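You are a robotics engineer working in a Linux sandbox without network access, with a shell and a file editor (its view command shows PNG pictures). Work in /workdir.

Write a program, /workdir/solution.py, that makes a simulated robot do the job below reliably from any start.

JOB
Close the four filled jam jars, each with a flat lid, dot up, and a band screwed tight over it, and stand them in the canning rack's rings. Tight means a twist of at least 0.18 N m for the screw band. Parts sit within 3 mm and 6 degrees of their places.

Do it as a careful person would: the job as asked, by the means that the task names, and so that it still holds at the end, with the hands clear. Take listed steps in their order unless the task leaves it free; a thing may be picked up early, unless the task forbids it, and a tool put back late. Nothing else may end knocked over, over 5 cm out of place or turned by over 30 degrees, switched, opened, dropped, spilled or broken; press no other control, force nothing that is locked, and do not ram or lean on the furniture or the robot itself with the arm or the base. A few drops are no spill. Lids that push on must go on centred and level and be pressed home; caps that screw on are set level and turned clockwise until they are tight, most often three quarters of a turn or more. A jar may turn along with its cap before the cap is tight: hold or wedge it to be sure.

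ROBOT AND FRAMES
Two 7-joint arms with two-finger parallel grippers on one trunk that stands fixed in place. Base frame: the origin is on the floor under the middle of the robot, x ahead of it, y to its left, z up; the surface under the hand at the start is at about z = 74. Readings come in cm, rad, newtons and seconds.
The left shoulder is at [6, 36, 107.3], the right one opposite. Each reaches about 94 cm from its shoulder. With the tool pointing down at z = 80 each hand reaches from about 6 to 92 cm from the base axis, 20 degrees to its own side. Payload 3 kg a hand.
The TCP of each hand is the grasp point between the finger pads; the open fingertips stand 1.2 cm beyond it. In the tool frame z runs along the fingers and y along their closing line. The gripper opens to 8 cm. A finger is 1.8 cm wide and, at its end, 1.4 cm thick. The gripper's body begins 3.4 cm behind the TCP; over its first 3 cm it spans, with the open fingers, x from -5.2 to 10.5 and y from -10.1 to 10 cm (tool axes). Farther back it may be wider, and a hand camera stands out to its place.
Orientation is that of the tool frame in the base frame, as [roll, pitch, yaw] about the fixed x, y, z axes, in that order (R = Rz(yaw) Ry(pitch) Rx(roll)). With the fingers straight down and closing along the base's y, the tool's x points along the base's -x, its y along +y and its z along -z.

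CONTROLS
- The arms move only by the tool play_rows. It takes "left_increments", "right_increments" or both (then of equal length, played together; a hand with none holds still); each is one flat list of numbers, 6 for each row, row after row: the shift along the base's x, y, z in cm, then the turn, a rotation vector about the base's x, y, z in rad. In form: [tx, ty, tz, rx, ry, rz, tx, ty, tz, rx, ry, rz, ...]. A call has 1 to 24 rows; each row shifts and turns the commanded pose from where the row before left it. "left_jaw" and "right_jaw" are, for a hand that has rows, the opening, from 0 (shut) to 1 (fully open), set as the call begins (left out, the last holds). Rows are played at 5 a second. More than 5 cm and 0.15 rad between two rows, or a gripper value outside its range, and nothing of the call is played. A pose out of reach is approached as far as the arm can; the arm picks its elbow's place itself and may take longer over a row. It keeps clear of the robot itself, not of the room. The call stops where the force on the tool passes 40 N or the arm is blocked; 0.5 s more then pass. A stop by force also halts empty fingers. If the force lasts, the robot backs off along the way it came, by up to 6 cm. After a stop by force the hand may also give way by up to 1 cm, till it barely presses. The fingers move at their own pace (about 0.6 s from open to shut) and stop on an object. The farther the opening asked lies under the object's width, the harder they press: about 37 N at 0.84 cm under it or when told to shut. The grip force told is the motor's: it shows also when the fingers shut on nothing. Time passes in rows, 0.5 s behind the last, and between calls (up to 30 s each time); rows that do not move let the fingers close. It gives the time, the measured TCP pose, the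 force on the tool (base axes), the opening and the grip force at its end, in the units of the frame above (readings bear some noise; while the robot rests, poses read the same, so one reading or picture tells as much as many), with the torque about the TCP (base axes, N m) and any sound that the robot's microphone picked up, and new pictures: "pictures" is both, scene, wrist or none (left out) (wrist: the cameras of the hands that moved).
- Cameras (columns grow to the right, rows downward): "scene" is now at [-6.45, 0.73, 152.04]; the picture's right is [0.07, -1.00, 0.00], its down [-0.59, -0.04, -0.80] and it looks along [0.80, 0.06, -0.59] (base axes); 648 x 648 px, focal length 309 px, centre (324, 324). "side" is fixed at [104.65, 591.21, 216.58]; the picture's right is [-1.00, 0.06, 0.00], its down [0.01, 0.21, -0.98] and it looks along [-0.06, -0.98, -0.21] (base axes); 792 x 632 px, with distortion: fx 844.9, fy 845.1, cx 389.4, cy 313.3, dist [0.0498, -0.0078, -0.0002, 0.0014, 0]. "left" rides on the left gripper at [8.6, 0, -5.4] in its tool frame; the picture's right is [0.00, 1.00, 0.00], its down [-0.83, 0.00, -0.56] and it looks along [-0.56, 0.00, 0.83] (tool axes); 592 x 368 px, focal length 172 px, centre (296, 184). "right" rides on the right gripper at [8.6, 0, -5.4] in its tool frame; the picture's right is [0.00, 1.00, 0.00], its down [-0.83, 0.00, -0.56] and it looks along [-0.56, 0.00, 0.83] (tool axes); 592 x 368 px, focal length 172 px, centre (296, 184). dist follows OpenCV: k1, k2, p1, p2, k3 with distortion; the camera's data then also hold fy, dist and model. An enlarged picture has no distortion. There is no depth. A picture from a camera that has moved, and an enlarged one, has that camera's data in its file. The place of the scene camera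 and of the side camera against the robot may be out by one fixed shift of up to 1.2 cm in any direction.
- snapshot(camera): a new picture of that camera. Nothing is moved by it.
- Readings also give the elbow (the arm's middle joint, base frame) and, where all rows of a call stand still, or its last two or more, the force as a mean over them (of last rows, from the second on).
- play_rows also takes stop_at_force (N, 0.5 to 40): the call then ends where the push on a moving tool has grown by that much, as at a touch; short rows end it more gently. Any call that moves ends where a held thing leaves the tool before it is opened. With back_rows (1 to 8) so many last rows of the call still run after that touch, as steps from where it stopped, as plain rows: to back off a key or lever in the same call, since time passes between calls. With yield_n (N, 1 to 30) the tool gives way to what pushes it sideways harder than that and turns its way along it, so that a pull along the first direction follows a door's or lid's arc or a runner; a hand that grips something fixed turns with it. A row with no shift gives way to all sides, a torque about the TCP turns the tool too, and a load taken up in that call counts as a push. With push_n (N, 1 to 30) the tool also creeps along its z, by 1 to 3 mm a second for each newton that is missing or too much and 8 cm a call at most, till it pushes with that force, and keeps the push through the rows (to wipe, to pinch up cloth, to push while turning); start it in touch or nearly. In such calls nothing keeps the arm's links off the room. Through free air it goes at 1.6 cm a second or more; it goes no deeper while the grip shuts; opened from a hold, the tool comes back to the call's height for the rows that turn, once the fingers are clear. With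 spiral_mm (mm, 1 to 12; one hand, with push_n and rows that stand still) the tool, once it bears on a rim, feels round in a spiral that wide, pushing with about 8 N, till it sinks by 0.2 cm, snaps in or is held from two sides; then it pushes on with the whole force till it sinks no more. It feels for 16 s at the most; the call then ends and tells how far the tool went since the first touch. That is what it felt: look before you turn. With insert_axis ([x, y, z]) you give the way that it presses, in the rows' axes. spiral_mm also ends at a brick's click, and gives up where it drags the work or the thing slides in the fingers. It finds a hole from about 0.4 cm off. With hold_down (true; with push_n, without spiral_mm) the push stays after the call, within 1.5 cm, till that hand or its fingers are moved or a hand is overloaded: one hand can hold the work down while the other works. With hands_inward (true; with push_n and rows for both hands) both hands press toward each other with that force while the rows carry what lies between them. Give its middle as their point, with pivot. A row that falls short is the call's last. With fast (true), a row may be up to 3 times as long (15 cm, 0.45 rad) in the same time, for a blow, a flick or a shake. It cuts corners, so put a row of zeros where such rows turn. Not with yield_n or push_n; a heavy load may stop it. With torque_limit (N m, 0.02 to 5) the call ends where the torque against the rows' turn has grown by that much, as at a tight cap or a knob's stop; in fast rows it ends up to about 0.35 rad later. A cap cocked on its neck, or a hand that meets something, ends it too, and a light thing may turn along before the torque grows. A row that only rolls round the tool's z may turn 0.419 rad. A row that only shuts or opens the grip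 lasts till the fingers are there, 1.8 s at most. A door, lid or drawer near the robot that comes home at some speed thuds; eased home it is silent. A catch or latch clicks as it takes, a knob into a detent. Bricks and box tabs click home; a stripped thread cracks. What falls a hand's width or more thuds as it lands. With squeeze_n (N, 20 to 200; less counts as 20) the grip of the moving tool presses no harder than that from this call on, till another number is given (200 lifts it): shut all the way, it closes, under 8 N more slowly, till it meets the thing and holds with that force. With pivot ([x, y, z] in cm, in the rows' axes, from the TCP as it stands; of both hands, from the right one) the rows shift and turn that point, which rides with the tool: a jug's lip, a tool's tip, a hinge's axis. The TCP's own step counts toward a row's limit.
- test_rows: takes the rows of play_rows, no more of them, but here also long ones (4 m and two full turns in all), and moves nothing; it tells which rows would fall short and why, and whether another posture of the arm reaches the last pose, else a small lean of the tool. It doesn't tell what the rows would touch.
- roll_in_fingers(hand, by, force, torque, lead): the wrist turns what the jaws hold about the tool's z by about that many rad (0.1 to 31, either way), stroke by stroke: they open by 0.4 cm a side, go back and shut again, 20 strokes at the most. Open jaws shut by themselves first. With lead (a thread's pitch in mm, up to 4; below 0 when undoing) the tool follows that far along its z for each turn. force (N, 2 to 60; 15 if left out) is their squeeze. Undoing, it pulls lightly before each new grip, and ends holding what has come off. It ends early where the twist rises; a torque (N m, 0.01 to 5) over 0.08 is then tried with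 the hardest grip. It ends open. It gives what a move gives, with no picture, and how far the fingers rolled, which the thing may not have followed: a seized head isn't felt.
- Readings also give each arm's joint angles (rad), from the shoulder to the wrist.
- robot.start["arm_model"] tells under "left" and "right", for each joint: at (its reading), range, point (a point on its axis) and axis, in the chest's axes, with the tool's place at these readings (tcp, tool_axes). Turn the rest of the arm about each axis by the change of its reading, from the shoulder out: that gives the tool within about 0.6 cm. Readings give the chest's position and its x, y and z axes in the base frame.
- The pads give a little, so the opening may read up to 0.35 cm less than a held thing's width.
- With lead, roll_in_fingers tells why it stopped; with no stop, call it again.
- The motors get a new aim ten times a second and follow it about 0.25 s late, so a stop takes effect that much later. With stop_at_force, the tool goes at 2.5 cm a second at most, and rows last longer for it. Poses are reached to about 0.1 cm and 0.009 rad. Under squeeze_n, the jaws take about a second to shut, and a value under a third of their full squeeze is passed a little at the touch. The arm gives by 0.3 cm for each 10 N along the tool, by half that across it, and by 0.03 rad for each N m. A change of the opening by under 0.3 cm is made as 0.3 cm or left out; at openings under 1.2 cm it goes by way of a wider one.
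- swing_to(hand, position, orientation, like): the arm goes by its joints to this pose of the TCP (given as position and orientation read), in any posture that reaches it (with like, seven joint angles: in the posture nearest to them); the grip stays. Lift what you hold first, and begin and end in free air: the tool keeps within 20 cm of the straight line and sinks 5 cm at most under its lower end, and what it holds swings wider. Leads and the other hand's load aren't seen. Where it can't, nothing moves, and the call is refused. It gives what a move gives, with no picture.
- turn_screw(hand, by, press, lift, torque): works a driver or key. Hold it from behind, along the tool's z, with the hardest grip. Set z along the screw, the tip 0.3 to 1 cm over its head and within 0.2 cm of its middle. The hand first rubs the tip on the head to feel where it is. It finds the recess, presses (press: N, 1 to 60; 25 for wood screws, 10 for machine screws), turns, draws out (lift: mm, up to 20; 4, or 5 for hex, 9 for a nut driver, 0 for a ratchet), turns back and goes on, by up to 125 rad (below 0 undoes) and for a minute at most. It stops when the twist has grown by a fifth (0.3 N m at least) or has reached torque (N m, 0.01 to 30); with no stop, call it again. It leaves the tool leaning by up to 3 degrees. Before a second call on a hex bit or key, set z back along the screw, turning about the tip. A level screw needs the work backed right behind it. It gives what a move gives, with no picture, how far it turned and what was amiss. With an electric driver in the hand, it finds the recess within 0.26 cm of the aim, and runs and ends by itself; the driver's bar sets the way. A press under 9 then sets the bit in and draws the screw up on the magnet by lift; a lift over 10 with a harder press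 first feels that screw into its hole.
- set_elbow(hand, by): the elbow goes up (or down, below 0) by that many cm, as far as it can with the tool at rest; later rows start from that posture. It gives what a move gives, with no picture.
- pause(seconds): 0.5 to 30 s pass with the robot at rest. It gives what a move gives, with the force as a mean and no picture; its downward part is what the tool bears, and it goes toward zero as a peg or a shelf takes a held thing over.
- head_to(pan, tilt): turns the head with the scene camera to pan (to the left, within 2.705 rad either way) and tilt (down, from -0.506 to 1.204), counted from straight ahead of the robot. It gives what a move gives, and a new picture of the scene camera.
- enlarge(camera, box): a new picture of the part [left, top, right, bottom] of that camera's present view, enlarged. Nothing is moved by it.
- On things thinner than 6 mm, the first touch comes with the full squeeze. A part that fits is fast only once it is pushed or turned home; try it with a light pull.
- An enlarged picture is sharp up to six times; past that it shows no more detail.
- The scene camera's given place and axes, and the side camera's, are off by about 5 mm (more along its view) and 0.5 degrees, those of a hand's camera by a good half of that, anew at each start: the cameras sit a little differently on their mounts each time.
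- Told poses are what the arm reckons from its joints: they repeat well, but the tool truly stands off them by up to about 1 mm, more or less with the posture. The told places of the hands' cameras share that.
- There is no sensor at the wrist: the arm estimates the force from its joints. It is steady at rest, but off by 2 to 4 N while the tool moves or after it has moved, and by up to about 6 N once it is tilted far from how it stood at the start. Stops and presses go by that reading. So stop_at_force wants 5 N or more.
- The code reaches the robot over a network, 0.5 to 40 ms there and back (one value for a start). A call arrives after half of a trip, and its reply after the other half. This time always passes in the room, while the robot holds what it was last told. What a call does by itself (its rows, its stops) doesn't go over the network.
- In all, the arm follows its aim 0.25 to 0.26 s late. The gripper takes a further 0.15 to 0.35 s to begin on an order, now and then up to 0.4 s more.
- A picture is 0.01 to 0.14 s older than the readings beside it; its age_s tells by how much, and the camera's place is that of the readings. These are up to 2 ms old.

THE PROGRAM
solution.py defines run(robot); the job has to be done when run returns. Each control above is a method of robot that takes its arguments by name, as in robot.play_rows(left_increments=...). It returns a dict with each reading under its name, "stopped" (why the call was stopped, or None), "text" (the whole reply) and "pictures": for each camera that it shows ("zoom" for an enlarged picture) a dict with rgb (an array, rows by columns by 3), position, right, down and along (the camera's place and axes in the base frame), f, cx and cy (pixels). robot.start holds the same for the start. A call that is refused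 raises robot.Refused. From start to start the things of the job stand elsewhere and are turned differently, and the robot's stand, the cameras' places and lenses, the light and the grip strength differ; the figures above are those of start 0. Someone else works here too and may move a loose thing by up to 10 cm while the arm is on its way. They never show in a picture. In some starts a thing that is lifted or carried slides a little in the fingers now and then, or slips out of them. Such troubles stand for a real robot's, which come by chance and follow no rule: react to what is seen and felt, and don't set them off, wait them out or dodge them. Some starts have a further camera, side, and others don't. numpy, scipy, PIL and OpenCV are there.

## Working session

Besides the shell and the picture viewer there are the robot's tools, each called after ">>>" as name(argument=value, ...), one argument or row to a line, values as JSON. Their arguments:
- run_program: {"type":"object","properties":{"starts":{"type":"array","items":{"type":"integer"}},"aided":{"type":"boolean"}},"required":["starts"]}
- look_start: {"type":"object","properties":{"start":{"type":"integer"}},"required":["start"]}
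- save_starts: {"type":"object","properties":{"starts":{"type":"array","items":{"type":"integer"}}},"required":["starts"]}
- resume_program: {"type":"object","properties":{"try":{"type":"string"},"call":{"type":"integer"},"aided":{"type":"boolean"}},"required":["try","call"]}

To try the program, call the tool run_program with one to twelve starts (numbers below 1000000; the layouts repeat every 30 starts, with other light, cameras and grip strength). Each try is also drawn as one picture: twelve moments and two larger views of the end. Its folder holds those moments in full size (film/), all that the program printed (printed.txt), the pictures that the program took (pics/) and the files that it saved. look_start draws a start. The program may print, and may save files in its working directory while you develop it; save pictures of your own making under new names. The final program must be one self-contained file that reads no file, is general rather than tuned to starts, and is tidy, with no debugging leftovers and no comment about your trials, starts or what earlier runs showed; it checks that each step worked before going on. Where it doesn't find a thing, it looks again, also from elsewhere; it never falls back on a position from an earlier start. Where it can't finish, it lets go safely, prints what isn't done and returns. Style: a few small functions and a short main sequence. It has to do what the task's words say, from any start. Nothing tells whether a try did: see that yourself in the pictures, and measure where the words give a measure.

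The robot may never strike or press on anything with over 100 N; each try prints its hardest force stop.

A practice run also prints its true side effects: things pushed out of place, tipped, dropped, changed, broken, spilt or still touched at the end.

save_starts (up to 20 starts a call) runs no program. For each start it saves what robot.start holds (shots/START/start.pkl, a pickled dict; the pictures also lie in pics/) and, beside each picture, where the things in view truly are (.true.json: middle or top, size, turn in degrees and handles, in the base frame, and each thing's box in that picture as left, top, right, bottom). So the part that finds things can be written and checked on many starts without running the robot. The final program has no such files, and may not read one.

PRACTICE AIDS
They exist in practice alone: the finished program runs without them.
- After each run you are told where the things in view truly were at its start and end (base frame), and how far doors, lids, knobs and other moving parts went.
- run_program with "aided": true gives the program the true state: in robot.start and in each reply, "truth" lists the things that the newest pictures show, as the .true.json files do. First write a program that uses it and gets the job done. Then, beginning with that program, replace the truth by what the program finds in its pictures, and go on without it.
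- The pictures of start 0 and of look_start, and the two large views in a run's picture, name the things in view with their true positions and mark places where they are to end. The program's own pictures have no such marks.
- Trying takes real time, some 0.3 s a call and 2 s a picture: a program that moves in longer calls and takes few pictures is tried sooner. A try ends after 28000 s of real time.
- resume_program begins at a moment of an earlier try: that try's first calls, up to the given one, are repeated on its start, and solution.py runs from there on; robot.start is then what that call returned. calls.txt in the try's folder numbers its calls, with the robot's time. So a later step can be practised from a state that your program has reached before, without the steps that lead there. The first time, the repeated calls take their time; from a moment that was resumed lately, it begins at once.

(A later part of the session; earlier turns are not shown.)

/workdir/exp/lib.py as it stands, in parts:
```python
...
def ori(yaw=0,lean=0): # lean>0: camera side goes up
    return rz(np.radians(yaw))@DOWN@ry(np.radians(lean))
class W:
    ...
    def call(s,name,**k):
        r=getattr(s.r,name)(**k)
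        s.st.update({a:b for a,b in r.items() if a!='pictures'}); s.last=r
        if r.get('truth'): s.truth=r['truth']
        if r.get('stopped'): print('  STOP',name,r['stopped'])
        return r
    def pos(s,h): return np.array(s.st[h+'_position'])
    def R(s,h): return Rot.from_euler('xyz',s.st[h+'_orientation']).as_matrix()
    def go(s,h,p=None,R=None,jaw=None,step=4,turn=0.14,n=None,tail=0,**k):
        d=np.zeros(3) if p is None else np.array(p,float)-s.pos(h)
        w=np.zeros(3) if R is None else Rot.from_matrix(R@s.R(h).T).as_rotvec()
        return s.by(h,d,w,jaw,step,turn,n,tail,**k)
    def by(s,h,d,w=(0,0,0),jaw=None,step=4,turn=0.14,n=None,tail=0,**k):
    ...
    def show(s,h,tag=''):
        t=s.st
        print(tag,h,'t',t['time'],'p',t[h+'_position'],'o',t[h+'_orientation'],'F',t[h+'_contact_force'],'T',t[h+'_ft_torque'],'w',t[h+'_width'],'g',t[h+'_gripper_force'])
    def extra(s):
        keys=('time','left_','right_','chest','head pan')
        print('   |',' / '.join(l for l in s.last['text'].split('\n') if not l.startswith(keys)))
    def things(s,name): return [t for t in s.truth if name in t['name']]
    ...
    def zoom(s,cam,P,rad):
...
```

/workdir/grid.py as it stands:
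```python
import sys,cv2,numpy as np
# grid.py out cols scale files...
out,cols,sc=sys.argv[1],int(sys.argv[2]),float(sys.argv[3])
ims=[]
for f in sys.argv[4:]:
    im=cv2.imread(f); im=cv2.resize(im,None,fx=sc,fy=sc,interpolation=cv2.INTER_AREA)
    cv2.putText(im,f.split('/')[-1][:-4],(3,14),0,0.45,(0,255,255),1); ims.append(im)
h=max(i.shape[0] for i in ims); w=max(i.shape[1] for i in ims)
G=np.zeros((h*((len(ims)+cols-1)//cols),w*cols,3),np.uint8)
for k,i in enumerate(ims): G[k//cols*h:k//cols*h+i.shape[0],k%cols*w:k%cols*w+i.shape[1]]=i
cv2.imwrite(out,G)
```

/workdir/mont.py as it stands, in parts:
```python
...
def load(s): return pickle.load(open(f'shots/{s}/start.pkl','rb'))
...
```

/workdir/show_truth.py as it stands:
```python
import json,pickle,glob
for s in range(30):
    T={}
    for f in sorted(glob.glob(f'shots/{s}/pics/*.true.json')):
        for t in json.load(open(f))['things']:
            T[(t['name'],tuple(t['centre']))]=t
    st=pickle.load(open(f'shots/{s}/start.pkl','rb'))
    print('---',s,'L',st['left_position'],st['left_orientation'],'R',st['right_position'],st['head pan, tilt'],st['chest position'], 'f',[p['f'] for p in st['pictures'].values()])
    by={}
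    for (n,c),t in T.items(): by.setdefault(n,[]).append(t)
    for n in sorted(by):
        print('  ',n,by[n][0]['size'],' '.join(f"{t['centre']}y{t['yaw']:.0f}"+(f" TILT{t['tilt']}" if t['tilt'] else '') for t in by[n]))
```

```bash
cd /workdir; cat > exp/e6.py <<'E'
def run(robot):
    w=W(robot); L,Rr='left','right'
    def rel(tag=''):
        w.call('snapshot',camera='left')
        b=[t for t in w.things('band') if t['centre'][2]>80][0]
        j=min(w.things('jam jar'),key=lambda t:np.linalg.norm(np.array(t['centre'])-b['centre']))
        if tag: print('   ',tag,'jar',j['centre'],j['yaw'],j['tilt'],'band',b['centre'],b['yaw'],'rel',(b['yaw']-j['yaw'])%360)
        return np.array(b['centre']),(b['yaw']-j['yaw'])%360
    w.by(Rr,[0,0,0],jaw=7/8,n=2); w.by(Rr,[0,0,2.0]); c,_=rel('start')
    w.go(L,[60,32,100],ori(-45,0))
    yaw=-50
    Rd=ori(yaw+180)
    print(w.st['right_joint angles'], w.st['right_orientation'])
    w.go(Rr,c+[0,0,2.4],Rd); w.go(Rr,c+[0,0,0.2],Rd); w.go(Rr,c+[0,0,0.2],Rd); w.by(Rr,[0,0,0],jaw=0,n=2,squeeze_n=200); w.show(Rr,'regrip'); print(w.st['right_joint angles'])
    w.by(Rr,[0,0,12],step=2); H=np.array([60,5,93.5]); w.go(Rr,H,step=2); w.go(Rr,H,Rd); w.show(Rr,'up')
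    RL=ori(yaw,-75); G=H+[0,0,-4.3]
    w.go(L,G-RL[:,2]*10,RL,jaw=1); w.show(L,'pre'); w.extra(); print(w.st['left_joint angles'], w.st['left_elbow'])
    w.go(L,G-RL[:,2]*10,RL,pictures='both')
    w.go(L,G,RL,step=2,stop_at_force=10); w.show(L,'at'); w.extra(); print(w.st['left_joint angles'])
    w.by(L,[0,0,0],jaw=0,n=3,squeeze_n=200,pictures='both'); w.show(L,'held'); w.show(Rr,'held')
    w.zoom('scene',H,14)
    _,r0=rel('held')
    def turn(a,lim,n=4):
        y0=w.st['right_orientation'][2]
        r=w.r.play_rows(right_increments=[0,0,0,0,0,a/n]*n,torque_limit=lim); w.st.update(r)
        dy=(w.st['right_orientation'][2]-y0+np.pi)%(2*np.pi)-np.pi
        print(f"lim {lim} turned {dy:.3f} F {w.st['right_contact_force']} Tz {w.st['right_ft_torque'][2]} TzL {w.st['left_ft_torque'][2]}", 'STOP '+r['stopped'][28:60] if r['stopped'] else '', [l for l in r['text'].split('\n') if 'sound' in l or 'hear' in l])
        return r['stopped']
    def relax():
        w.by(L,[0,0,0],jaw=6/8,n=2); w.go(Rr,H,Rd); w.by(L,[0,0,0],jaw=0,n=3)
    for lim in (0.1,0.15,0.2,0.25,0.3,0.35,0.4):
        s=turn(0.1,lim,n=10); _,r=rel('back'); relax()
        if not s: break
    for lim in (0.3,0.3,0.45,0.6,0.9,1.3,2.0):
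        s=turn(-0.24,lim,n=12); rel('fwd'); relax()
E
cat exp/lib.py exp/e6.py > solution.py
```

```text
(no output)
```

>>> resume_program(
  try="008_start26",
  call=131,
  aided=true,
)

```text
start 26: the program crashed; ended at 164 s after 15 calls; force stops 0; side effects: jam band1 is still touched; jam jar2 is still touched; picture: runs/010_start26/film.png
truly, at the start (base frame, cm): canning rack middle [75.3, 2.0, 77.2], turned -90.0 degrees; filled jam jar middle [80.0, 19.0, 78.2], turned -120.0 degrees; flat jar lid middle [82.2, -14.5, 76.7], turned -90.0 degrees; filled jam jar middle [84.4, 28.7, 78.2], turned 152.0 degrees; flat jar lid middle [82.3, -22.5, 76.7], turned -90.0 degrees; filled jam jar middle [61.2, 24.0, 78.2], turned -134.0 degrees; flat jar lid middle [74.2, -14.5, 76.7], turned -90.0 degrees; filled jam jar middle [71.0, 32.7, 78.2], turned 173.0 degrees; flat jar lid middle [74.3, -22.5, 76.7], turned -90.0 degrees; screw band middle [78.9, -30.5, 75.5], turned -90.0 degrees; screw band middle [64.7, -13.1, 75.5], turned -90.0 degrees; screw band middle [61.4, -21.3, 75.5], turned -130.0 degrees; screw band middle [65.3, -30.8, 75.5], turned 67.0 degrees; lid stand middle [78.3, -18.5, 75.6], turned -90.0 degrees; canning board middle [73.1, 2.0, 74.4], turned -90.0 degrees
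truly, at the end (base frame, cm): canning rack middle [75.4, 2.0, 77.2], turned -90.0 degrees; filled jam jar middle [80.1, 19.1, 78.2], turned -120.0 degrees; flat jar lid middle [82.3, -14.4, 76.7], turned -90.0 degrees; filled jam jar middle [84.5, 28.8, 78.2], turned 152.0 degrees; flat jar lid middle [82.3, -22.4, 76.7], turned -90.0 degrees; filled jam jar middle [60.1, 4.9, 90.2], turned 125.0 degrees; flat jar lid middle [60.2, 4.9, 93.6], turned 171.0 degrees; filled jam jar middle [71.1, 32.8, 78.2], turned 173.0 degrees; flat jar lid middle [74.3, -22.5, 76.7], turned -90.0 degrees; screw band middle [78.9, -30.4, 75.5], turned -90.0 degrees; screw band middle [60.1, 5.0, 93.3], turned 76.0 degrees; screw band middle [61.4, -21.3, 75.5], turned -130.0 degrees; screw band middle [65.3, -30.7, 75.5], turned 67.0 degrees; canning board middle [73.2, 2.0, 74.4], turned -90.0 degrees; lid stand middle [78.3, -18.5, 75.6], turned -90.0 degrees; canning leaflet middle [99.8, 4.3, 87.3], turned -90.0 degrees
    start jar [65.2, 14.3, 78.2] 125.0 0 band [65.2, 14.3, 81.3] 76.0 rel 311.0
[0.606, 1.03, 0.159, 1.096, -0.161, 1.012, -0.002] [3.141, 0.016, -2.369]
regrip right t 149.7 p [65.2, 14.34, 81.49] o [-3.137, -0.002, -0.873] F [-0.8, -0.5, 0.3] T [0.25, -0.08, -0.06] w 5.24 g 40.0
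[0.485, 1.115, 0.38, 1.033, -0.394, 1.052, -1.408]
up right t 153.9 p [60.08, 5.02, 93.45] o [3.134, -0.004, -0.873] F [-0.1, 0.3, -1.6] T [-0.06, -0.1, 0.01] w 5.24 g 39.7
pre left t 156.4 p [53.74, 12.27, 91.85] o [3.136, 1.304, 2.262] F [-0.4, -2.2, -1.2] T [-0.06, -0.05, 0.1] w 7.99 g 0.0
   | left joints allow a turn about the tool's z of: [0.698, -6.283]
[-0.093, 0.178, 0.408, 2.55, 2.466, 0.913, -2.93] [19.29, 33.89, 137.11]
at left t 161.7 p [59.96, 5.02, 89.2] o [-3.121, 1.311, 2.288] F [-0.5, -2.2, -1.3] T [-0.17, -0.01, 0.18] w 7.99 g 0.0
   | left joints allow a turn about the tool's z of: [0.698, -6.283]
[-0.009, 0.449, 0.435, 2.241, 2.552, 0.799, -3.026]
held left t 163.7 p [59.93, 5.0, 89.22] o [3.138, 1.311, 2.266] F [0.5, -0.8, -1.6] T [-0.29, -0.08, 0.0] w 5.33 g 40.4
held right t 163.7 p [60.09, 4.98, 93.45] o [3.138, -0.002, -0.871] F [0.7, -0.6, -1.2] T [0.15, 0.05, -0.04] w 5.24 g 40.1
Traceback (most recent call last):
  File "solution.py", line 71, in run
    w.zoom('scene',H,14)
    ~~~~~~^^^^^^^^^^^^^^
  File "solution.py", line 44, in zoom
    if cam=='scene': c=s.r.start['pictures']['scene']
                       ~~~~~~~~~~~~~~~~~~~~~^^^^^^^^^
KeyError: 'scene'
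```

```bash
cd /workdir; d=$(ls -d runs/* | tail -1); cut -c1-200 $d/printed.txt | head -24; ls $d/pics | head -20
```

```text
    start jar [65.2, 14.3, 78.2] 125.0 0 band [65.2, 14.3, 81.3] 76.0 rel 311.0
[0.606, 1.03, 0.159, 1.096, -0.161, 1.012, -0.002] [3.141, 0.016, -2.369]
regrip right t 149.7 p [65.2, 14.34, 81.49] o [-3.137, -0.002, -0.873] F [-0.8, -0.5, 0.3] T [0.25, -0.08, -0.06] w 5.24 g 40.0
[0.485, 1.115, 0.38, 1.033, -0.394, 1.052, -1.408]
up right t 153.9 p [60.08, 5.02, 93.45] o [3.134, -0.004, -0.873] F [-0.1, 0.3, -1.6] T [-0.06, -0.1, 0.01] w 5.24 g 39.7
pre left t 156.4 p [53.74, 12.27, 91.85] o [3.136, 1.304, 2.262] F [-0.4, -2.2, -1.2] T [-0.06, -0.05, 0.1] w 7.99 g 0.0
   | left joints allow a turn about the tool's z of: [0.698, -6.283]
[-0.093, 0.178, 0.408, 2.55, 2.466, 0.913, -2.93] [19.29, 33.89, 137.11]
at left t 161.7 p [59.96, 5.02, 89.2] o [-3.121, 1.311, 2.288] F [-0.5, -2.2, -1.3] T [-0.17, -0.01, 0.18] w 7.99 g 0.0
   | left joints allow a turn about the tool's z of: [0.698, -6.283]
[-0.009, 0.449, 0.435, 2.241, 2.552, 0.799, -3.026]
held left t 163.7 p [59.93, 5.0, 89.22] o [3.138, 1.311, 2.266] F [0.5, -0.8, -1.6] T [-0.29, -0.08, 0.0] w 5.33 g 40.4
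held right t 163.7 p [60.09, 4.98, 93.45] o [3.138, -0.002, -0.871] F [0.7, -0.6, -1.2] T [0.15, 0.05, -0.04] w 5.24 g 40.1
Traceback (most recent call last):
  File "solution.py", line 71, in run
    w.zoom('scene',H,14)
    ~~~~~~^^^^^^^^^^^^^^
  File "solution.py", line 44, in zoom
    if cam=='scene': c=s.r.start['pictures']['scene']
                       ~~~~~~~~~~~~~~~~~~~~~^^^^^^^^^
160_zoom.json
160_zoom.png
163_left.json
163_left.png
175_left.json
175_left.png
175_scene.json
175_scene.png
177_left.json
177_left.png
177_scene.json
177_scene.png
```

```bash
cd /workdir; tail -1 runs/010_start26/calls.txt; python3 - <<'E'
s=open('exp/e6.py').read()
a=s.index("    w.by(Rr,[0,0,0],jaw=7/8"); b=s.index("    _,r0=rel('held')")
s=s[:a]+"    H=w.pos(Rr); Rd=w.R(Rr); w.call('enlarge',camera='scene',box=[250,230,420,400])\n"+s[b:]
open('exp/e7.py','w').write(s)
E
cat exp/lib.py exp/e7.py > solution.py
```

```text
146 163.7 s play_rows
```

>>> resume_program(
  try="010_start26",
  call=146,
  aided=true,
)

```text
start 26: the program ran to its end; ended at 237 s after 67 calls; force stops 0; side effects: jam band1 is still touched; jam jar2 is still touched; picture: runs/011_start26/film.png
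truly, at the start (base frame, cm): canning rack middle [75.3, 2.0, 77.2], turned -90.0 degrees; filled jam jar middle [80.0, 19.0, 78.2], turned -120.0 degrees; flat jar lid middle [82.2, -14.5, 76.7], turned -90.0 degrees; filled jam jar middle [84.4, 28.7, 78.2], turned 152.0 degrees; flat jar lid middle [82.3, -22.5, 76.7], turned -90.0 degrees; filled jam jar middle [61.2, 24.0, 78.2], turned -134.0 degrees; flat jar lid middle [74.2, -14.5, 76.7], turned -90.0 degrees; filled jam jar middle [71.0, 32.7, 78.2], turned 173.0 degrees; flat jar lid middle [74.3, -22.5, 76.7], turned -90.0 degrees; screw band middle [78.9, -30.5, 75.5], turned -90.0 degrees; screw band middle [64.7, -13.1, 75.5], turned -90.0 degrees; screw band middle [61.4, -21.3, 75.5], turned -130.0 degrees; screw band middle [65.3, -30.8, 75.5], turned 67.0 degrees; lid stand middle [78.3, -18.5, 75.6], turned -90.0 degrees; canning board middle [73.1, 2.0, 74.4], turned -90.0 degrees
truly, at the end (base frame, cm): canning rack middle [75.4, 2.0, 77.2], turned -90.0 degrees; filled jam jar middle [80.1, 19.1, 78.2], turned -120.0 degrees; flat jar lid middle [82.3, -14.4, 76.7], turned -90.0 degrees; filled jam jar middle [84.5, 28.8, 78.2], turned 152.0 degrees; flat jar lid middle [82.3, -22.4, 76.7], turned -90.0 degrees; filled jam jar middle [60.0, 5.0, 90.1], turned 148.0 degrees; flat jar lid middle [60.1, 5.0, 93.5], turned -166.0 degrees; filled jam jar middle [71.1, 32.8, 78.2], turned 173.0 degrees; flat jar lid middle [74.3, -22.5, 76.7], turned -90.0 degrees; screw band middle [78.9, -30.4, 75.5], turned -90.0 degrees; screw band middle [60.0, 5.1, 93.2], turned 93.0 degrees; screw band middle [61.4, -21.3, 75.5], turned -130.0 degrees; screw band middle [65.3, -30.7, 75.5], turned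 67.0 degrees; canning board middle [73.2, 2.0, 74.4], turned -90.0 degrees; lid stand middle [78.3, -18.5, 75.6], turned -90.0 degrees; canning leaflet middle [99.8, 4.3, 87.3], turned -90.0 degrees
    held jar [60.1, 4.9, 90.2] 125.0 1 band [60.1, 5.0, 93.3] 76.0 rel 311.0
lim 0.1 turned 0.015 F [-0.1, -0.5, -2.8] Tz -0.08 TzL 0.02 STOP ): the torque grew by the amount []
    back jar [60.1, 4.9, 90.2] 126.0 1 band [60.2, 5.0, 93.3] 76.0 rel 310.0
lim 0.15 turned 0.009 F [0.4, 0.3, -1.9] Tz 0.16 TzL 0.01 STOP ): the torque grew by the amount []
    back jar [60.1, 4.9, 90.2] 125.0 1 band [60.2, 5.0, 93.3] 76.0 rel 311.0
lim 0.2 turned 0.011 F [0.3, -0.5, -2.6] Tz 0.09 TzL -0.01 STOP ): the torque grew by the amount []
    back jar [60.1, 5.0, 90.2] 125.0 1 band [60.2, 5.0, 93.3] 76.0 rel 311.0
lim 0.25 turned 0.012 F [1.3, -1.3, -2.9] Tz 0.12 TzL -0.04 STOP ): the torque grew by the amount []
    back jar [60.1, 4.9, 90.1] 125.0 1 band [60.1, 5.0, 93.2] 76.0 rel 311.0
lim 0.3 turned 0.016 F [-0.7, -0.4, -2.4] Tz -0.03 TzL -0.02 STOP ): the torque grew by the amount []
    back jar [60.1, 4.9, 90.1] 125.0 1 band [60.2, 5.0, 93.2] 76.0 rel 311.0
lim 0.35 turned 0.094 F [-0.1, 0.6, -2.3] Tz -0.08 TzL -0.06  []
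    back jar [60.1, 4.9, 90.1] 124.0 1 band [60.2, 4.9, 93.2] 81.0 rel 317.0
lim 0.3 turned -0.095 F [0.5, -1.8, -2.7] Tz 0.03 TzL -0.03 STOP ): the torque grew by the amount []
    fwd jar [60.1, 4.9, 90.2] 118.0 1 band [60.1, 4.9, 93.3] 70.0 rel 312.0
lim 0.3 turned -0.019 F [-0.6, -0.1, -4.3] Tz -0.25 TzL 0.14 STOP ): the torque grew by the amount []
    fwd jar [60.1, 4.9, 90.2] 123.0 1 band [60.1, 5.0, 93.2] 74.0 rel 311.0
lim 0.45 turned -0.042 F [-0.4, -0.3, -0.6] Tz -0.3 TzL 0.18 STOP ): the torque grew by the amount []
    fwd jar [60.1, 4.9, 90.1] 123.0 1 band [60.1, 4.9, 93.2] 73.0 rel 310.0
lim 0.6 turned -0.035 F [-1.0, 0.0, -3.4] Tz -0.12 TzL -0.09 STOP ): the torque grew by the amount []
    fwd jar [60.1, 4.9, 90.2] 124.0 1 band [60.1, 4.9, 93.2] 73.0 rel 309.0
lim 0.9 turned -0.070 F [0.0, -0.8, -3.0] Tz 0.12 TzL -0.18 STOP ): the torque grew by the amount []
    fwd jar [60.1, 4.9, 90.2] 124.0 1 band [60.1, 4.9, 93.3] 71.0 rel 307.0
lim 1.3 turned -0.234 F [-1.3, -0.4, -1.6] Tz 0.76 TzL -0.76  []
    fwd jar [60.0, 5.1, 90.2] 121.0 0 band [60.0, 5.1, 93.3] 66.0 rel 305.0
lim 2.0 turned -0.234 F [-1.2, -1.7, -2.0] Tz 0.17 TzL -0.18  []
    fwd jar [60.0, 5.1, 90.2] 135.0 1 band [60.0, 5.1, 93.3] 79.0 rel 304.0
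```

```bash
cd /workdir; d=$(ls -d runs/* | tail -1); cut -c1-200 $d/printed.txt | head -12; python3 grid.py v/a.png 2 0.9 $(ls $d/pics/*zoom.png | tail -1) $(ls $d/pics/*left.png | tail -1)
```

```text
    held jar [60.1, 4.9, 90.2] 125.0 1 band [60.1, 5.0, 93.3] 76.0 rel 311.0
lim 0.1 turned 0.015 F [-0.1, -0.5, -2.8] Tz -0.08 TzL 0.02 STOP ): the torque grew by the amount []
    back jar [60.1, 4.9, 90.2] 126.0 1 band [60.2, 5.0, 93.3] 76.0 rel 310.0
lim 0.15 turned 0.009 F [0.4, 0.3, -1.9] Tz 0.16 TzL 0.01 STOP ): the torque grew by the amount []
    back jar [60.1, 4.9, 90.2] 125.0 1 band [60.2, 5.0, 93.3] 76.0 rel 311.0
lim 0.2 turned 0.011 F [0.3, -0.5, -2.6] Tz 0.09 TzL -0.01 STOP ): the torque grew by the amount []
    back jar [60.1, 5.0, 90.2] 125.0 1 band [60.2, 5.0, 93.3] 76.0 rel 311.0
lim 0.25 turned 0.012 F [1.3, -1.3, -2.9] Tz 0.12 TzL -0.04 STOP ): the torque grew by the amount []
    back jar [60.1, 4.9, 90.1] 125.0 1 band [60.1, 5.0, 93.2] 76.0 rel 311.0
lim 0.3 turned 0.016 F [-0.7, -0.4, -2.4] Tz -0.03 TzL -0.02 STOP ): the torque grew by the amount []
    back jar [60.1, 4.9, 90.1] 125.0 1 band [60.2, 5.0, 93.2] 76.0 rel 311.0
lim 0.35 turned 0.094 F [-0.1, 0.6, -2.3] Tz -0.08 TzL -0.06  []
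```

View /workdir/v/a.png

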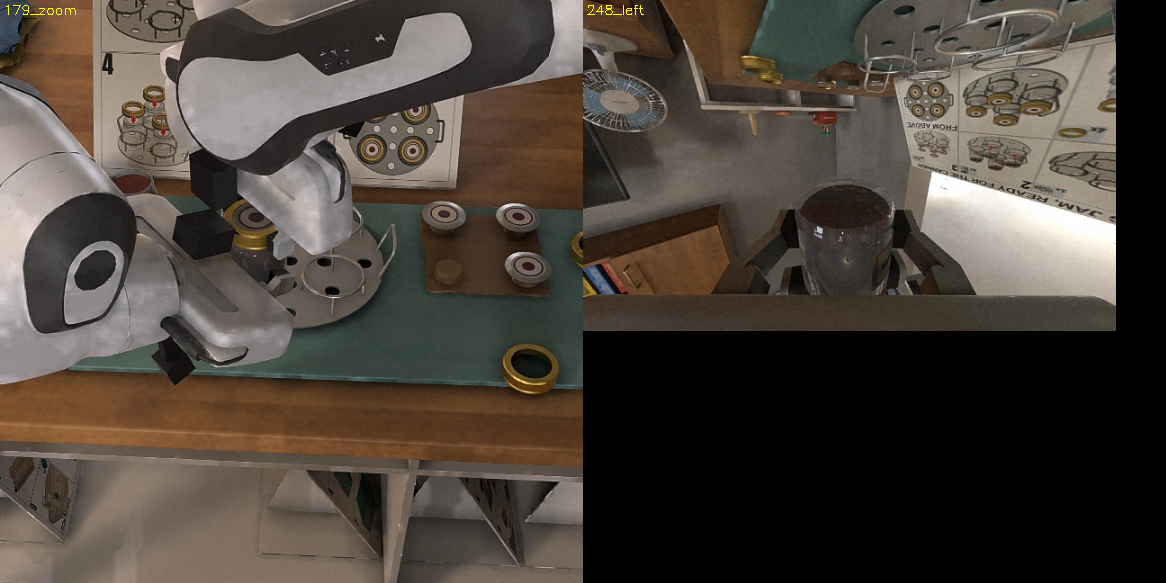

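```bash
cd /workdir
cat >> exp/lib.py <<'E'
    def cam_at(s,h,C,R,**k):
        p=np.array(C,float)-R@[8.6,0,-5.4]
        s.go(h,p,R,tail=1,**k)
E
cat > exp/e8.py <<'E'
def run(robot):
    w=W(robot); L,Rr='left','right'
    T={n:[np.array(t['centre']) for t in w.things(n)] for n in ('rack','jam jar','jar lid','band')}
    rack=T['rack'][0]-[0,0,2.2]
    def look(h,P,yaw,lean,dist,rad,off=(0,0)):
        R=ori(yaw,lean); C=np.array(P)+[off[0],off[1],dist]
        w.cam_at(h,C,R); w.zoom(h,P,rad); print(h,P,yaw,lean,dist,w.pos(h),w.st[h+'_joint angles'])
    w.go(Rr,[55,-40,104],ori(0))
    w.go(L,[60,25,104],ori(0))
    # rack from many sides
    for yaw,lean,off,d in ((0,0,(-12,0),22),(0,15,(-12,8),26),(-45,10,(-10,10),22),(-90,10,(-6,12),24),(-135,20,(-2,6),22),(-180,25,(0,0),22),(-180,40,(4,3),20),(-180,25,(-6,-6),20),(-180,25,(-2,10),25),(-90,-20,(-10,24),20),(-45,-30,(-22,22),18)):
        look(L,rack,yaw,lean,d,11,off)
    j=min(T['jam jar'],key=lambda c:c[0])
    w.go(L,[58,25,100],ori(0))
    for yaw,lean,off,d in ((0,10,(0,0),15),(0,0,(-8,0),15),(0,-20,(-14,0),11),(-45,-35,(-14,12),9),(-90,0,(0,8),16),(-135,10,(3,3),18),(-180,25,(0,0),19),(-180,0,(8,0),17)):
        w.go(L,w.pos(L)*[1,1,0]+[0,0,95]); 
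        look(L,j,yaw,lean,d,5,off)
    w.go(L,[55,35,104],ori(-90)); w.go(L,[55,40,104],ori(0))
    for name,P,rad in (('lid',min(T['jar lid'],key=lambda c:c[0]+c[1]),3),('band',min(T['band'],key=lambda c:c[0]),3.5)):
        w.go(Rr,[58,-25,98],ori(0))
        for yaw,lean,off,d in ((0,10,(0,0),15),(0,0,(-8,0),13),(0,-25,(-15,0),9),(45,0,(-6,-6),13),(90,0,(0,-8),14),(135,10,(3,-3),16),(180,25,(0,0),17),(180,0,(8,0),13)):
            look(Rr,P,yaw,lean,d,rad,off)
        w.go(Rr,[58,-25,98],ori(90))
    # hand shape from the head
    w.go(Rr,[58,-25,104],ori(0)); 
    w.call('head_to',pan=0.0,tilt=0.6); sc=w.last['pictures']['scene']
    def hz():
        d=w.pos(Rr)-w.R(Rr)[:,2]*9-sc['position']; z=d@sc['along']; u=sc['cx']+sc['f']*(d@sc['right'])/z; v=sc['cy']+sc['f']*(d@sc['down'])/z; h=sc['f']*17/z
        w.call('enlarge',camera='scene',box=[int(u-h),int(v-h),int(u+h),int(v+h)]); print('HAND',json.dumps([w.pos(Rr).tolist(),w.R(Rr).tolist()]))
    Z=np.array([0,.97,-.26]); 
    for yaw,lean in ((90,-60),(90,0),(180,40),(90,40)):
        w.go(Rr,[60,0,100],ori(yaw,lean),tail=1); hz()
E
cat exp/lib.py exp/e8.py > solution.py
```

```text
(no output)
```

>>> run_program(
  starts=[26],
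  aided=true,
)

```text
start 26: the program ran to its end; ended at 112 s after 97 calls; force stops 0; side effects: none; picture: runs/012_start26/film.png
truly, at the start (base frame, cm): canning rack middle [75.3, 2.0, 77.2], turned -90.0 degrees; filled jam jar middle [80.0, 19.0, 78.2], turned -120.0 degrees; flat jar lid middle [82.2, -14.5, 76.7], turned -90.0 degrees; filled jam jar middle [84.4, 28.7, 78.2], turned 152.0 degrees; flat jar lid middle [82.3, -22.5, 76.7], turned -90.0 degrees; filled jam jar middle [61.2, 24.0, 78.2], turned -134.0 degrees; flat jar lid middle [74.2, -14.5, 76.7], turned -90.0 degrees; filled jam jar middle [71.0, 32.7, 78.2], turned 173.0 degrees; flat jar lid middle [74.3, -22.5, 76.7], turned -90.0 degrees; screw band middle [78.9, -30.5, 75.5], turned -90.0 degrees; screw band middle [64.7, -13.1, 75.5], turned -90.0 degrees; screw band middle [61.4, -21.3, 75.5], turned -130.0 degrees; screw band middle [65.3, -30.8, 75.5], turned 67.0 degrees; lid stand middle [78.3, -18.5, 75.6], turned -90.0 degrees; canning board middle [73.1, 2.0, 74.4], turned -90.0 degrees
truly, at the end (base frame, cm): canning rack middle [75.3, 2.0, 77.2], turned -90.0 degrees; filled jam jar middle [80.0, 19.0, 78.2], turned -120.0 degrees; flat jar lid middle [82.2, -14.5, 76.7], turned -90.0 degrees; filled jam jar middle [84.4, 28.7, 78.2], turned 152.0 degrees; flat jar lid middle [82.3, -22.5, 76.7], turned -90.0 degrees; filled jam jar middle [61.2, 24.0, 78.2], turned -134.0 degrees; flat jar lid middle [74.2, -14.5, 76.7], turned -90.0 degrees; filled jam jar middle [71.0, 32.7, 78.2], turned 173.0 degrees; flat jar lid middle [74.3, -22.5, 76.7], turned -90.0 degrees; screw band middle [78.9, -30.5, 75.5], turned -90.0 degrees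; screw band middle [64.7, -13.1, 75.5], turned -90.0 degrees; screw band middle [61.4, -21.3, 75.5], turned -130.0 degrees; screw band middle [65.3, -30.8, 75.5], turned 67.0 degrees; canning board middle [73.1, 2.0, 74.4], turned -90.0 degrees; lid stand middle [78.3, -18.5, 75.6], turned -90.0 degrees; canning leaflet middle [99.8, 4.3, 87.3], turned -90.0 degrees
, 1.559, -0.052, 0.834, 0.223]
right [ 74.3 -22.5  76.7] 0 -25 9 [ 69.38 -22.44  84.45] [0.36, 0.55, -0.169, 2.117, -0.237, 0.061, 0.469]
right [ 74.3 -22.5  76.7] 45 0 13 [ 74.31 -22.56  84.34] [-0.035, 0.754, 0.274, 1.588, -0.244, 0.836, -0.456]
right [ 74.3 -22.5  76.7] 90 0 14 [ 74.39 -21.78  85.24] [-0.133, 0.771, 0.41, 1.574, -0.372, 0.876, -1.154]
right [ 74.3 -22.5  76.7] 135 10 16 [ 71.93 -20.19  85.9 ] [-0.152, 0.684, 0.463, 1.745, -0.639, 0.766, -1.689]
right [ 74.3 -22.5  76.7] 180 25 17 [ 68.85 -22.44  85.2 ] [-0.255, 0.576, 0.405, 2.039, -1.14, 0.26, -2.033]
right [ 74.3 -22.5  76.7] 180 0 13 [ 73.64 -22.52  84.3 ] [-0.346, 0.852, 0.661, 1.6, -0.623, 0.909, -2.602]
right [ 61.4 -21.3  75.5] 0 10 15 [ 68.99 -21.33  83.76] [-0.169, 0.745, 0.457, 1.653, -0.319, 1.004, 0.401]
right [ 61.4 -21.3  75.5] 0 0 13 [ 62.1  -21.27  83.  ] [-0.197, 0.524, 0.445, 2.093, -0.384, 0.606, 0.518]
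right [ 61.4 -21.3  75.5] 0 -25 9 [ 56.38 -21.29  83.2 ] [0.475, 0.393, -0.344, 2.346, -1.433, -0.052, 1.627]
right [ 61.4 -21.3  75.5] 45 0 13 [ 61.51 -21.25  83.15] [-0.367, 0.559, 0.614, 2.105, -0.536, 0.634, -0.164]
right [ 61.4 -21.3  75.5] 90 0 14 [ 61.42 -20.72  84.17] [-0.487, 0.595, 0.754, 2.094, -0.642, 0.693, -0.878]
right [ 61.4 -21.3  75.5] 135 10 16 [ 59.04 -18.93  84.68] [-0.485, 0.543, 0.808, 2.183, -0.927, 0.686, -1.358]
right [ 61.4 -21.3  75.5] 180 25 17 [ 55.87 -21.47  83.99] [-0.538, 0.436, 0.695, 2.365, -1.653, 0.298, -1.504]
right [ 61.4 -21.3  75.5] 180 0 13 [ 60.81 -21.28  83.09] [-0.628, 0.696, 0.89, 2.098, -0.819, 0.745, -2.34]
HAND [[60.02, 0.03, 99.92], [[0.0008953574525936425, -0.9999949924307137, 0.0030353662924169633], [-0.4984374180097395, 0.0021851599232949465, 0.8669229293333369], [-0.8669252209174771, -0.0022891460431089805, -0.49843296555061145]]]
HAND [[60.02, 0.01, 100.02], [[-0.005203608091629515, -0.9999800822168301, -0.003571782811148171], [-0.9999784610421174, 0.0051892457880788265, 0.004018604233938326], [-0.003999989333341866, 0.003592617120177415, -0.9999855464893282]]]
HAND [[59.97, 0.08, 100.0], [[0.7622557745139988, 0.0006745679122323202, 0.6472755820963703], [0.0022867741838686647, -0.999996022705059, -0.0016508294564826645], [0.6472718940938924, 0.0027385273769282596, -0.7622542853824503]]]
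HAND [[59.92, -0.06, 99.97], [[0.0029084694145481774, -0.9999635101012223, 0.008032388916569544], [-0.7661235713593264, -0.007390537834542986, -0.6426508020364923], [0.6426867154479664, -0.004284672281351376, -0.7661171107410053]]]
```

```bash
cd /workdir; d=$(ls -d runs/* | tail -1); echo $d; grep -n STOP $d/printed.txt | cut -c1-250; ls $d/pics/*zoom.png | wc -l; python3 grid.py v/a.png 6 0.42 $(ls $d/pics/*zoom.png | head -35)
```

```text
runs/012_start26
39
```

View /workdir/v/a.png

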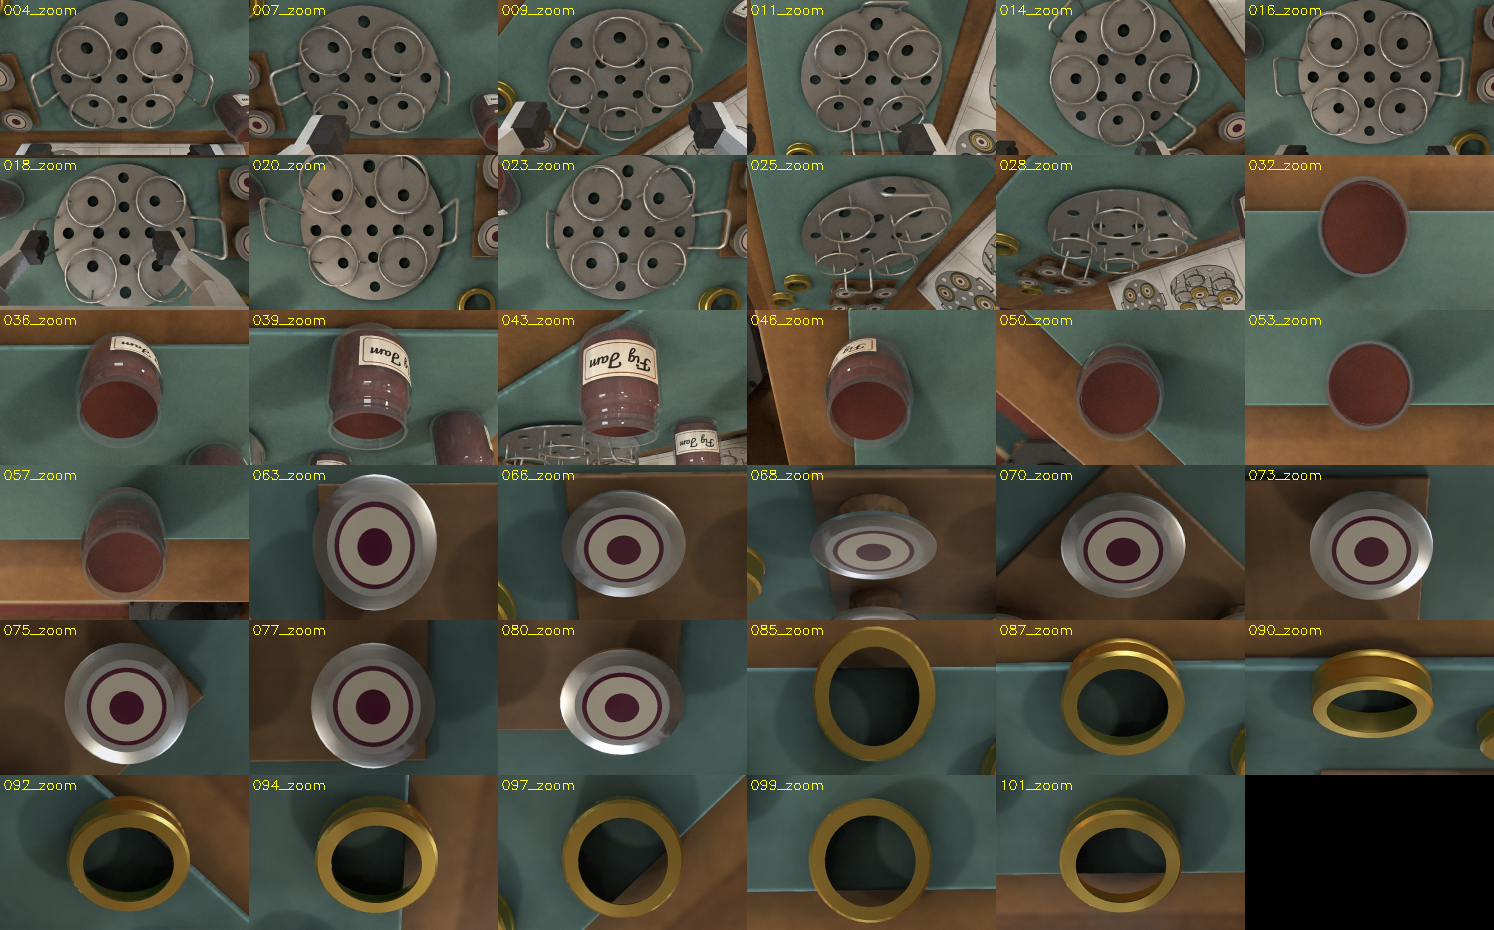

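```bash
cd /workdir; cat > handgrid.py <<'E'
import json,glob,cv2,numpy as np
d='runs/012_start26'
P=[json.loads(l[5:]) for l in open(d+'/printed.txt') if l.startswith('HAND')]
fs=sorted(glob.glob(d+'/pics/*zoom.png'))[-4:]
ims=[]
for f,(p,R) in zip(fs,P):
    c={k:np.array(v) for k,v in json.load(open(f[:-3]+'json')).items()}; im=cv2.imread(f); p=np.array(p);R=np.array(R)
    def pr(X):
        q=p+R@X-c['position']; z=q@c['along']; return (int(c['cx']+c['f']*(q@c['right'])/z),int(c['cy']+c['f']*(q@c['down'])/z))
    def box(lo,hi,col):
        import itertools
        C=list(itertools.product(*zip(lo,hi)))
        for a in C:
            for b in C:
                if sum(x!=y for x,y in zip(a,b))==1: cv2.line(im,pr(np.array(a)),pr(np.array(b)),col,1)
    box((-3.2,-10.1,-10),(3.2,10.1,-3.4),(0,255,0))
    box((6.5,-2.1,-7.5),(10.5,2.1,-3.4),(0,255,255))
    box((-5.2,-2.5,-8),(-3,2.5,-3.4),(255,0,255))
    box((-.9,-5.4,-1),(.9,5.4,1.2),(0,0,255))
    ims.append(im)
cv2.imwrite('v/a.png',np.vstack([np.hstack(ims[:2]),np.hstack(ims[2:])]))
E
python3 handgrid.py
```

```text
(no output)
```

View /workdir/v/a.png

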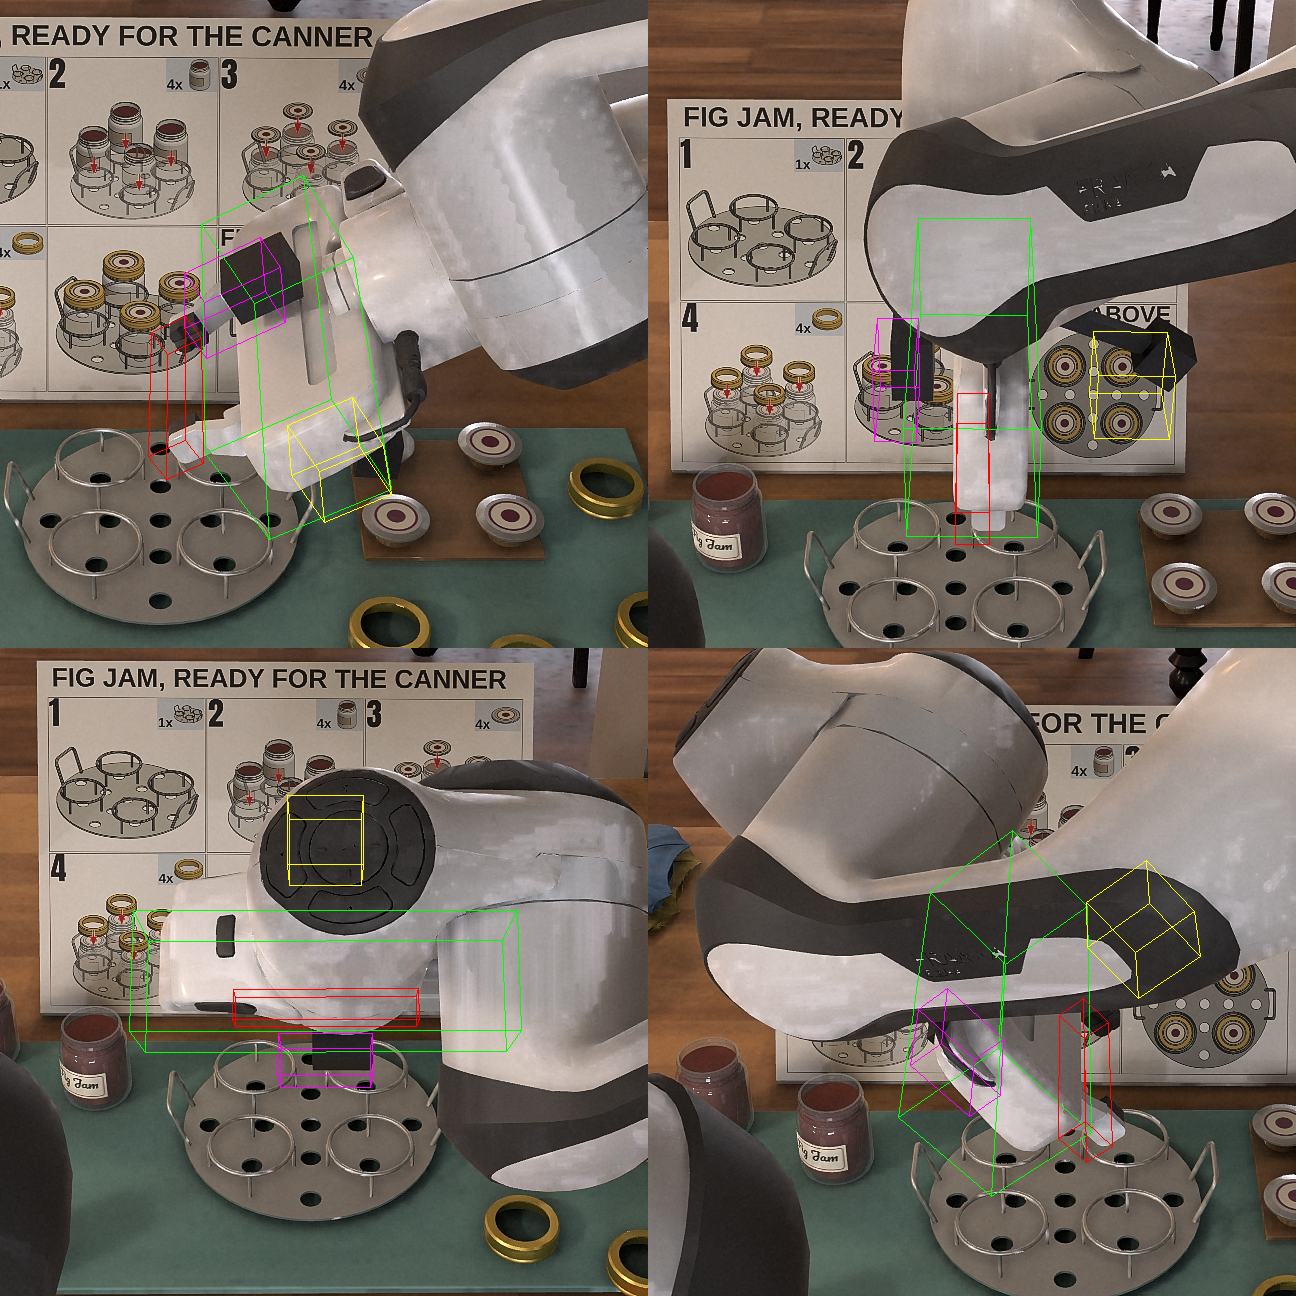

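```bash
cd /workdir; cat > exp/vis0.py <<'E'
import json,glob,cv2,numpy as np
from scipy.spatial.transform import Rotation as Rot
from scipy.optimize import least_squares
np.set_printoptions(precision=3,suppress=True,linewidth=200)
def loadpic(f):
    c={k:(np.array(v) if isinstance(v,list) else v) for k,v in json.load(open(f[:-3]+'json')).items()}; c['rgb']=cv2.imread(f)[...,::-1].copy(); return c
def proj(c,P,m=np.zeros(6)):
    A=np.array([c['right'],c['down'],c['along']]).T
    q=(P-c['position']-A@m[:3])@(A@Rot.from_rotvec(m[3:]).as_matrix())
    return q[...,:2]/q[...,2:]*c['f']+[c['cx'],c['cy']]
def ortho(c,ctr,half,res,m=np.zeros(6)):
    g=np.arange(-half,half,res); X,Y=np.meshgrid(g,g,indexing='ij')
    uv=proj(c,np.stack([ctr[0]+X,ctr[1]+Y,0*X+ctr[2]],-1),m).astype(np.float32)-.5
    return cv2.remap(c['rgb'],uv[...,0],uv[...,1],cv2.INTER_LINEAR)
E
cat > exp/g1.py <<'E'
exec(open('exp/vis0.py').read())
fs=sorted(glob.glob('runs/012_start26/pics/*zoom.png')); V=[loadpic(f) for f in fs]
o=ortho(V[5],[75.3,2,75.05],12,0.03)
g=cv2.GaussianBlur(o.astype(np.float32).sum(2),(0,0),2)
n,lab,st,ce=cv2.connectedComponentsWithStats((g<130).astype(np.uint8))
for s,c in zip(st,ce):
    if 300<s[4]<3000: print((c[::-1]*.03-12).round(2),np.sqrt(s[4]/np.pi)*.03)
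def radial(c,ctr,R):
    o=ortho(c,ctr,R,0.01); return o
cv2.imwrite('v/a.png',np.hstack([o,cv2.resize(np.vstack([radial(V[11],[61.2,24,81],3),radial(V[19],[74.3,-22.5,76.85],3),radial(V[27],[61.4,-21.3,76.2],3)]),(267,800),interpolation=cv2.INTER_AREA)])[...,::-1])
E
python3 exp/g1.py
```

```text
[-7.79  0.07] 0.7262283734597009
[-4.33 -4.42] 0.7542858149036792
[-4.33  4.54] 0.7453070389975752
[-3.51  0.06] 0.7533357127317677
[ 0.16 -7.88] 0.7489497188951177
[ 0.16 -3.6 ] 0.7550450358456567
[0.16 0.07] 0.7516225023234681
[0.15 3.73] 0.7556139509351751
[0.14 8.02] 0.742611525505373
[ 4.43 -9.23] 0.6427305580796073
[3.83 0.07] 0.7610915390918902
[ 4.64 -4.42] 0.7584521252599576
[4.65 4.55] 0.7573181319141606
[ 7.33 -7.05] 0.36927490469992125
[8.11 0.08] 0.7502873007828627
```

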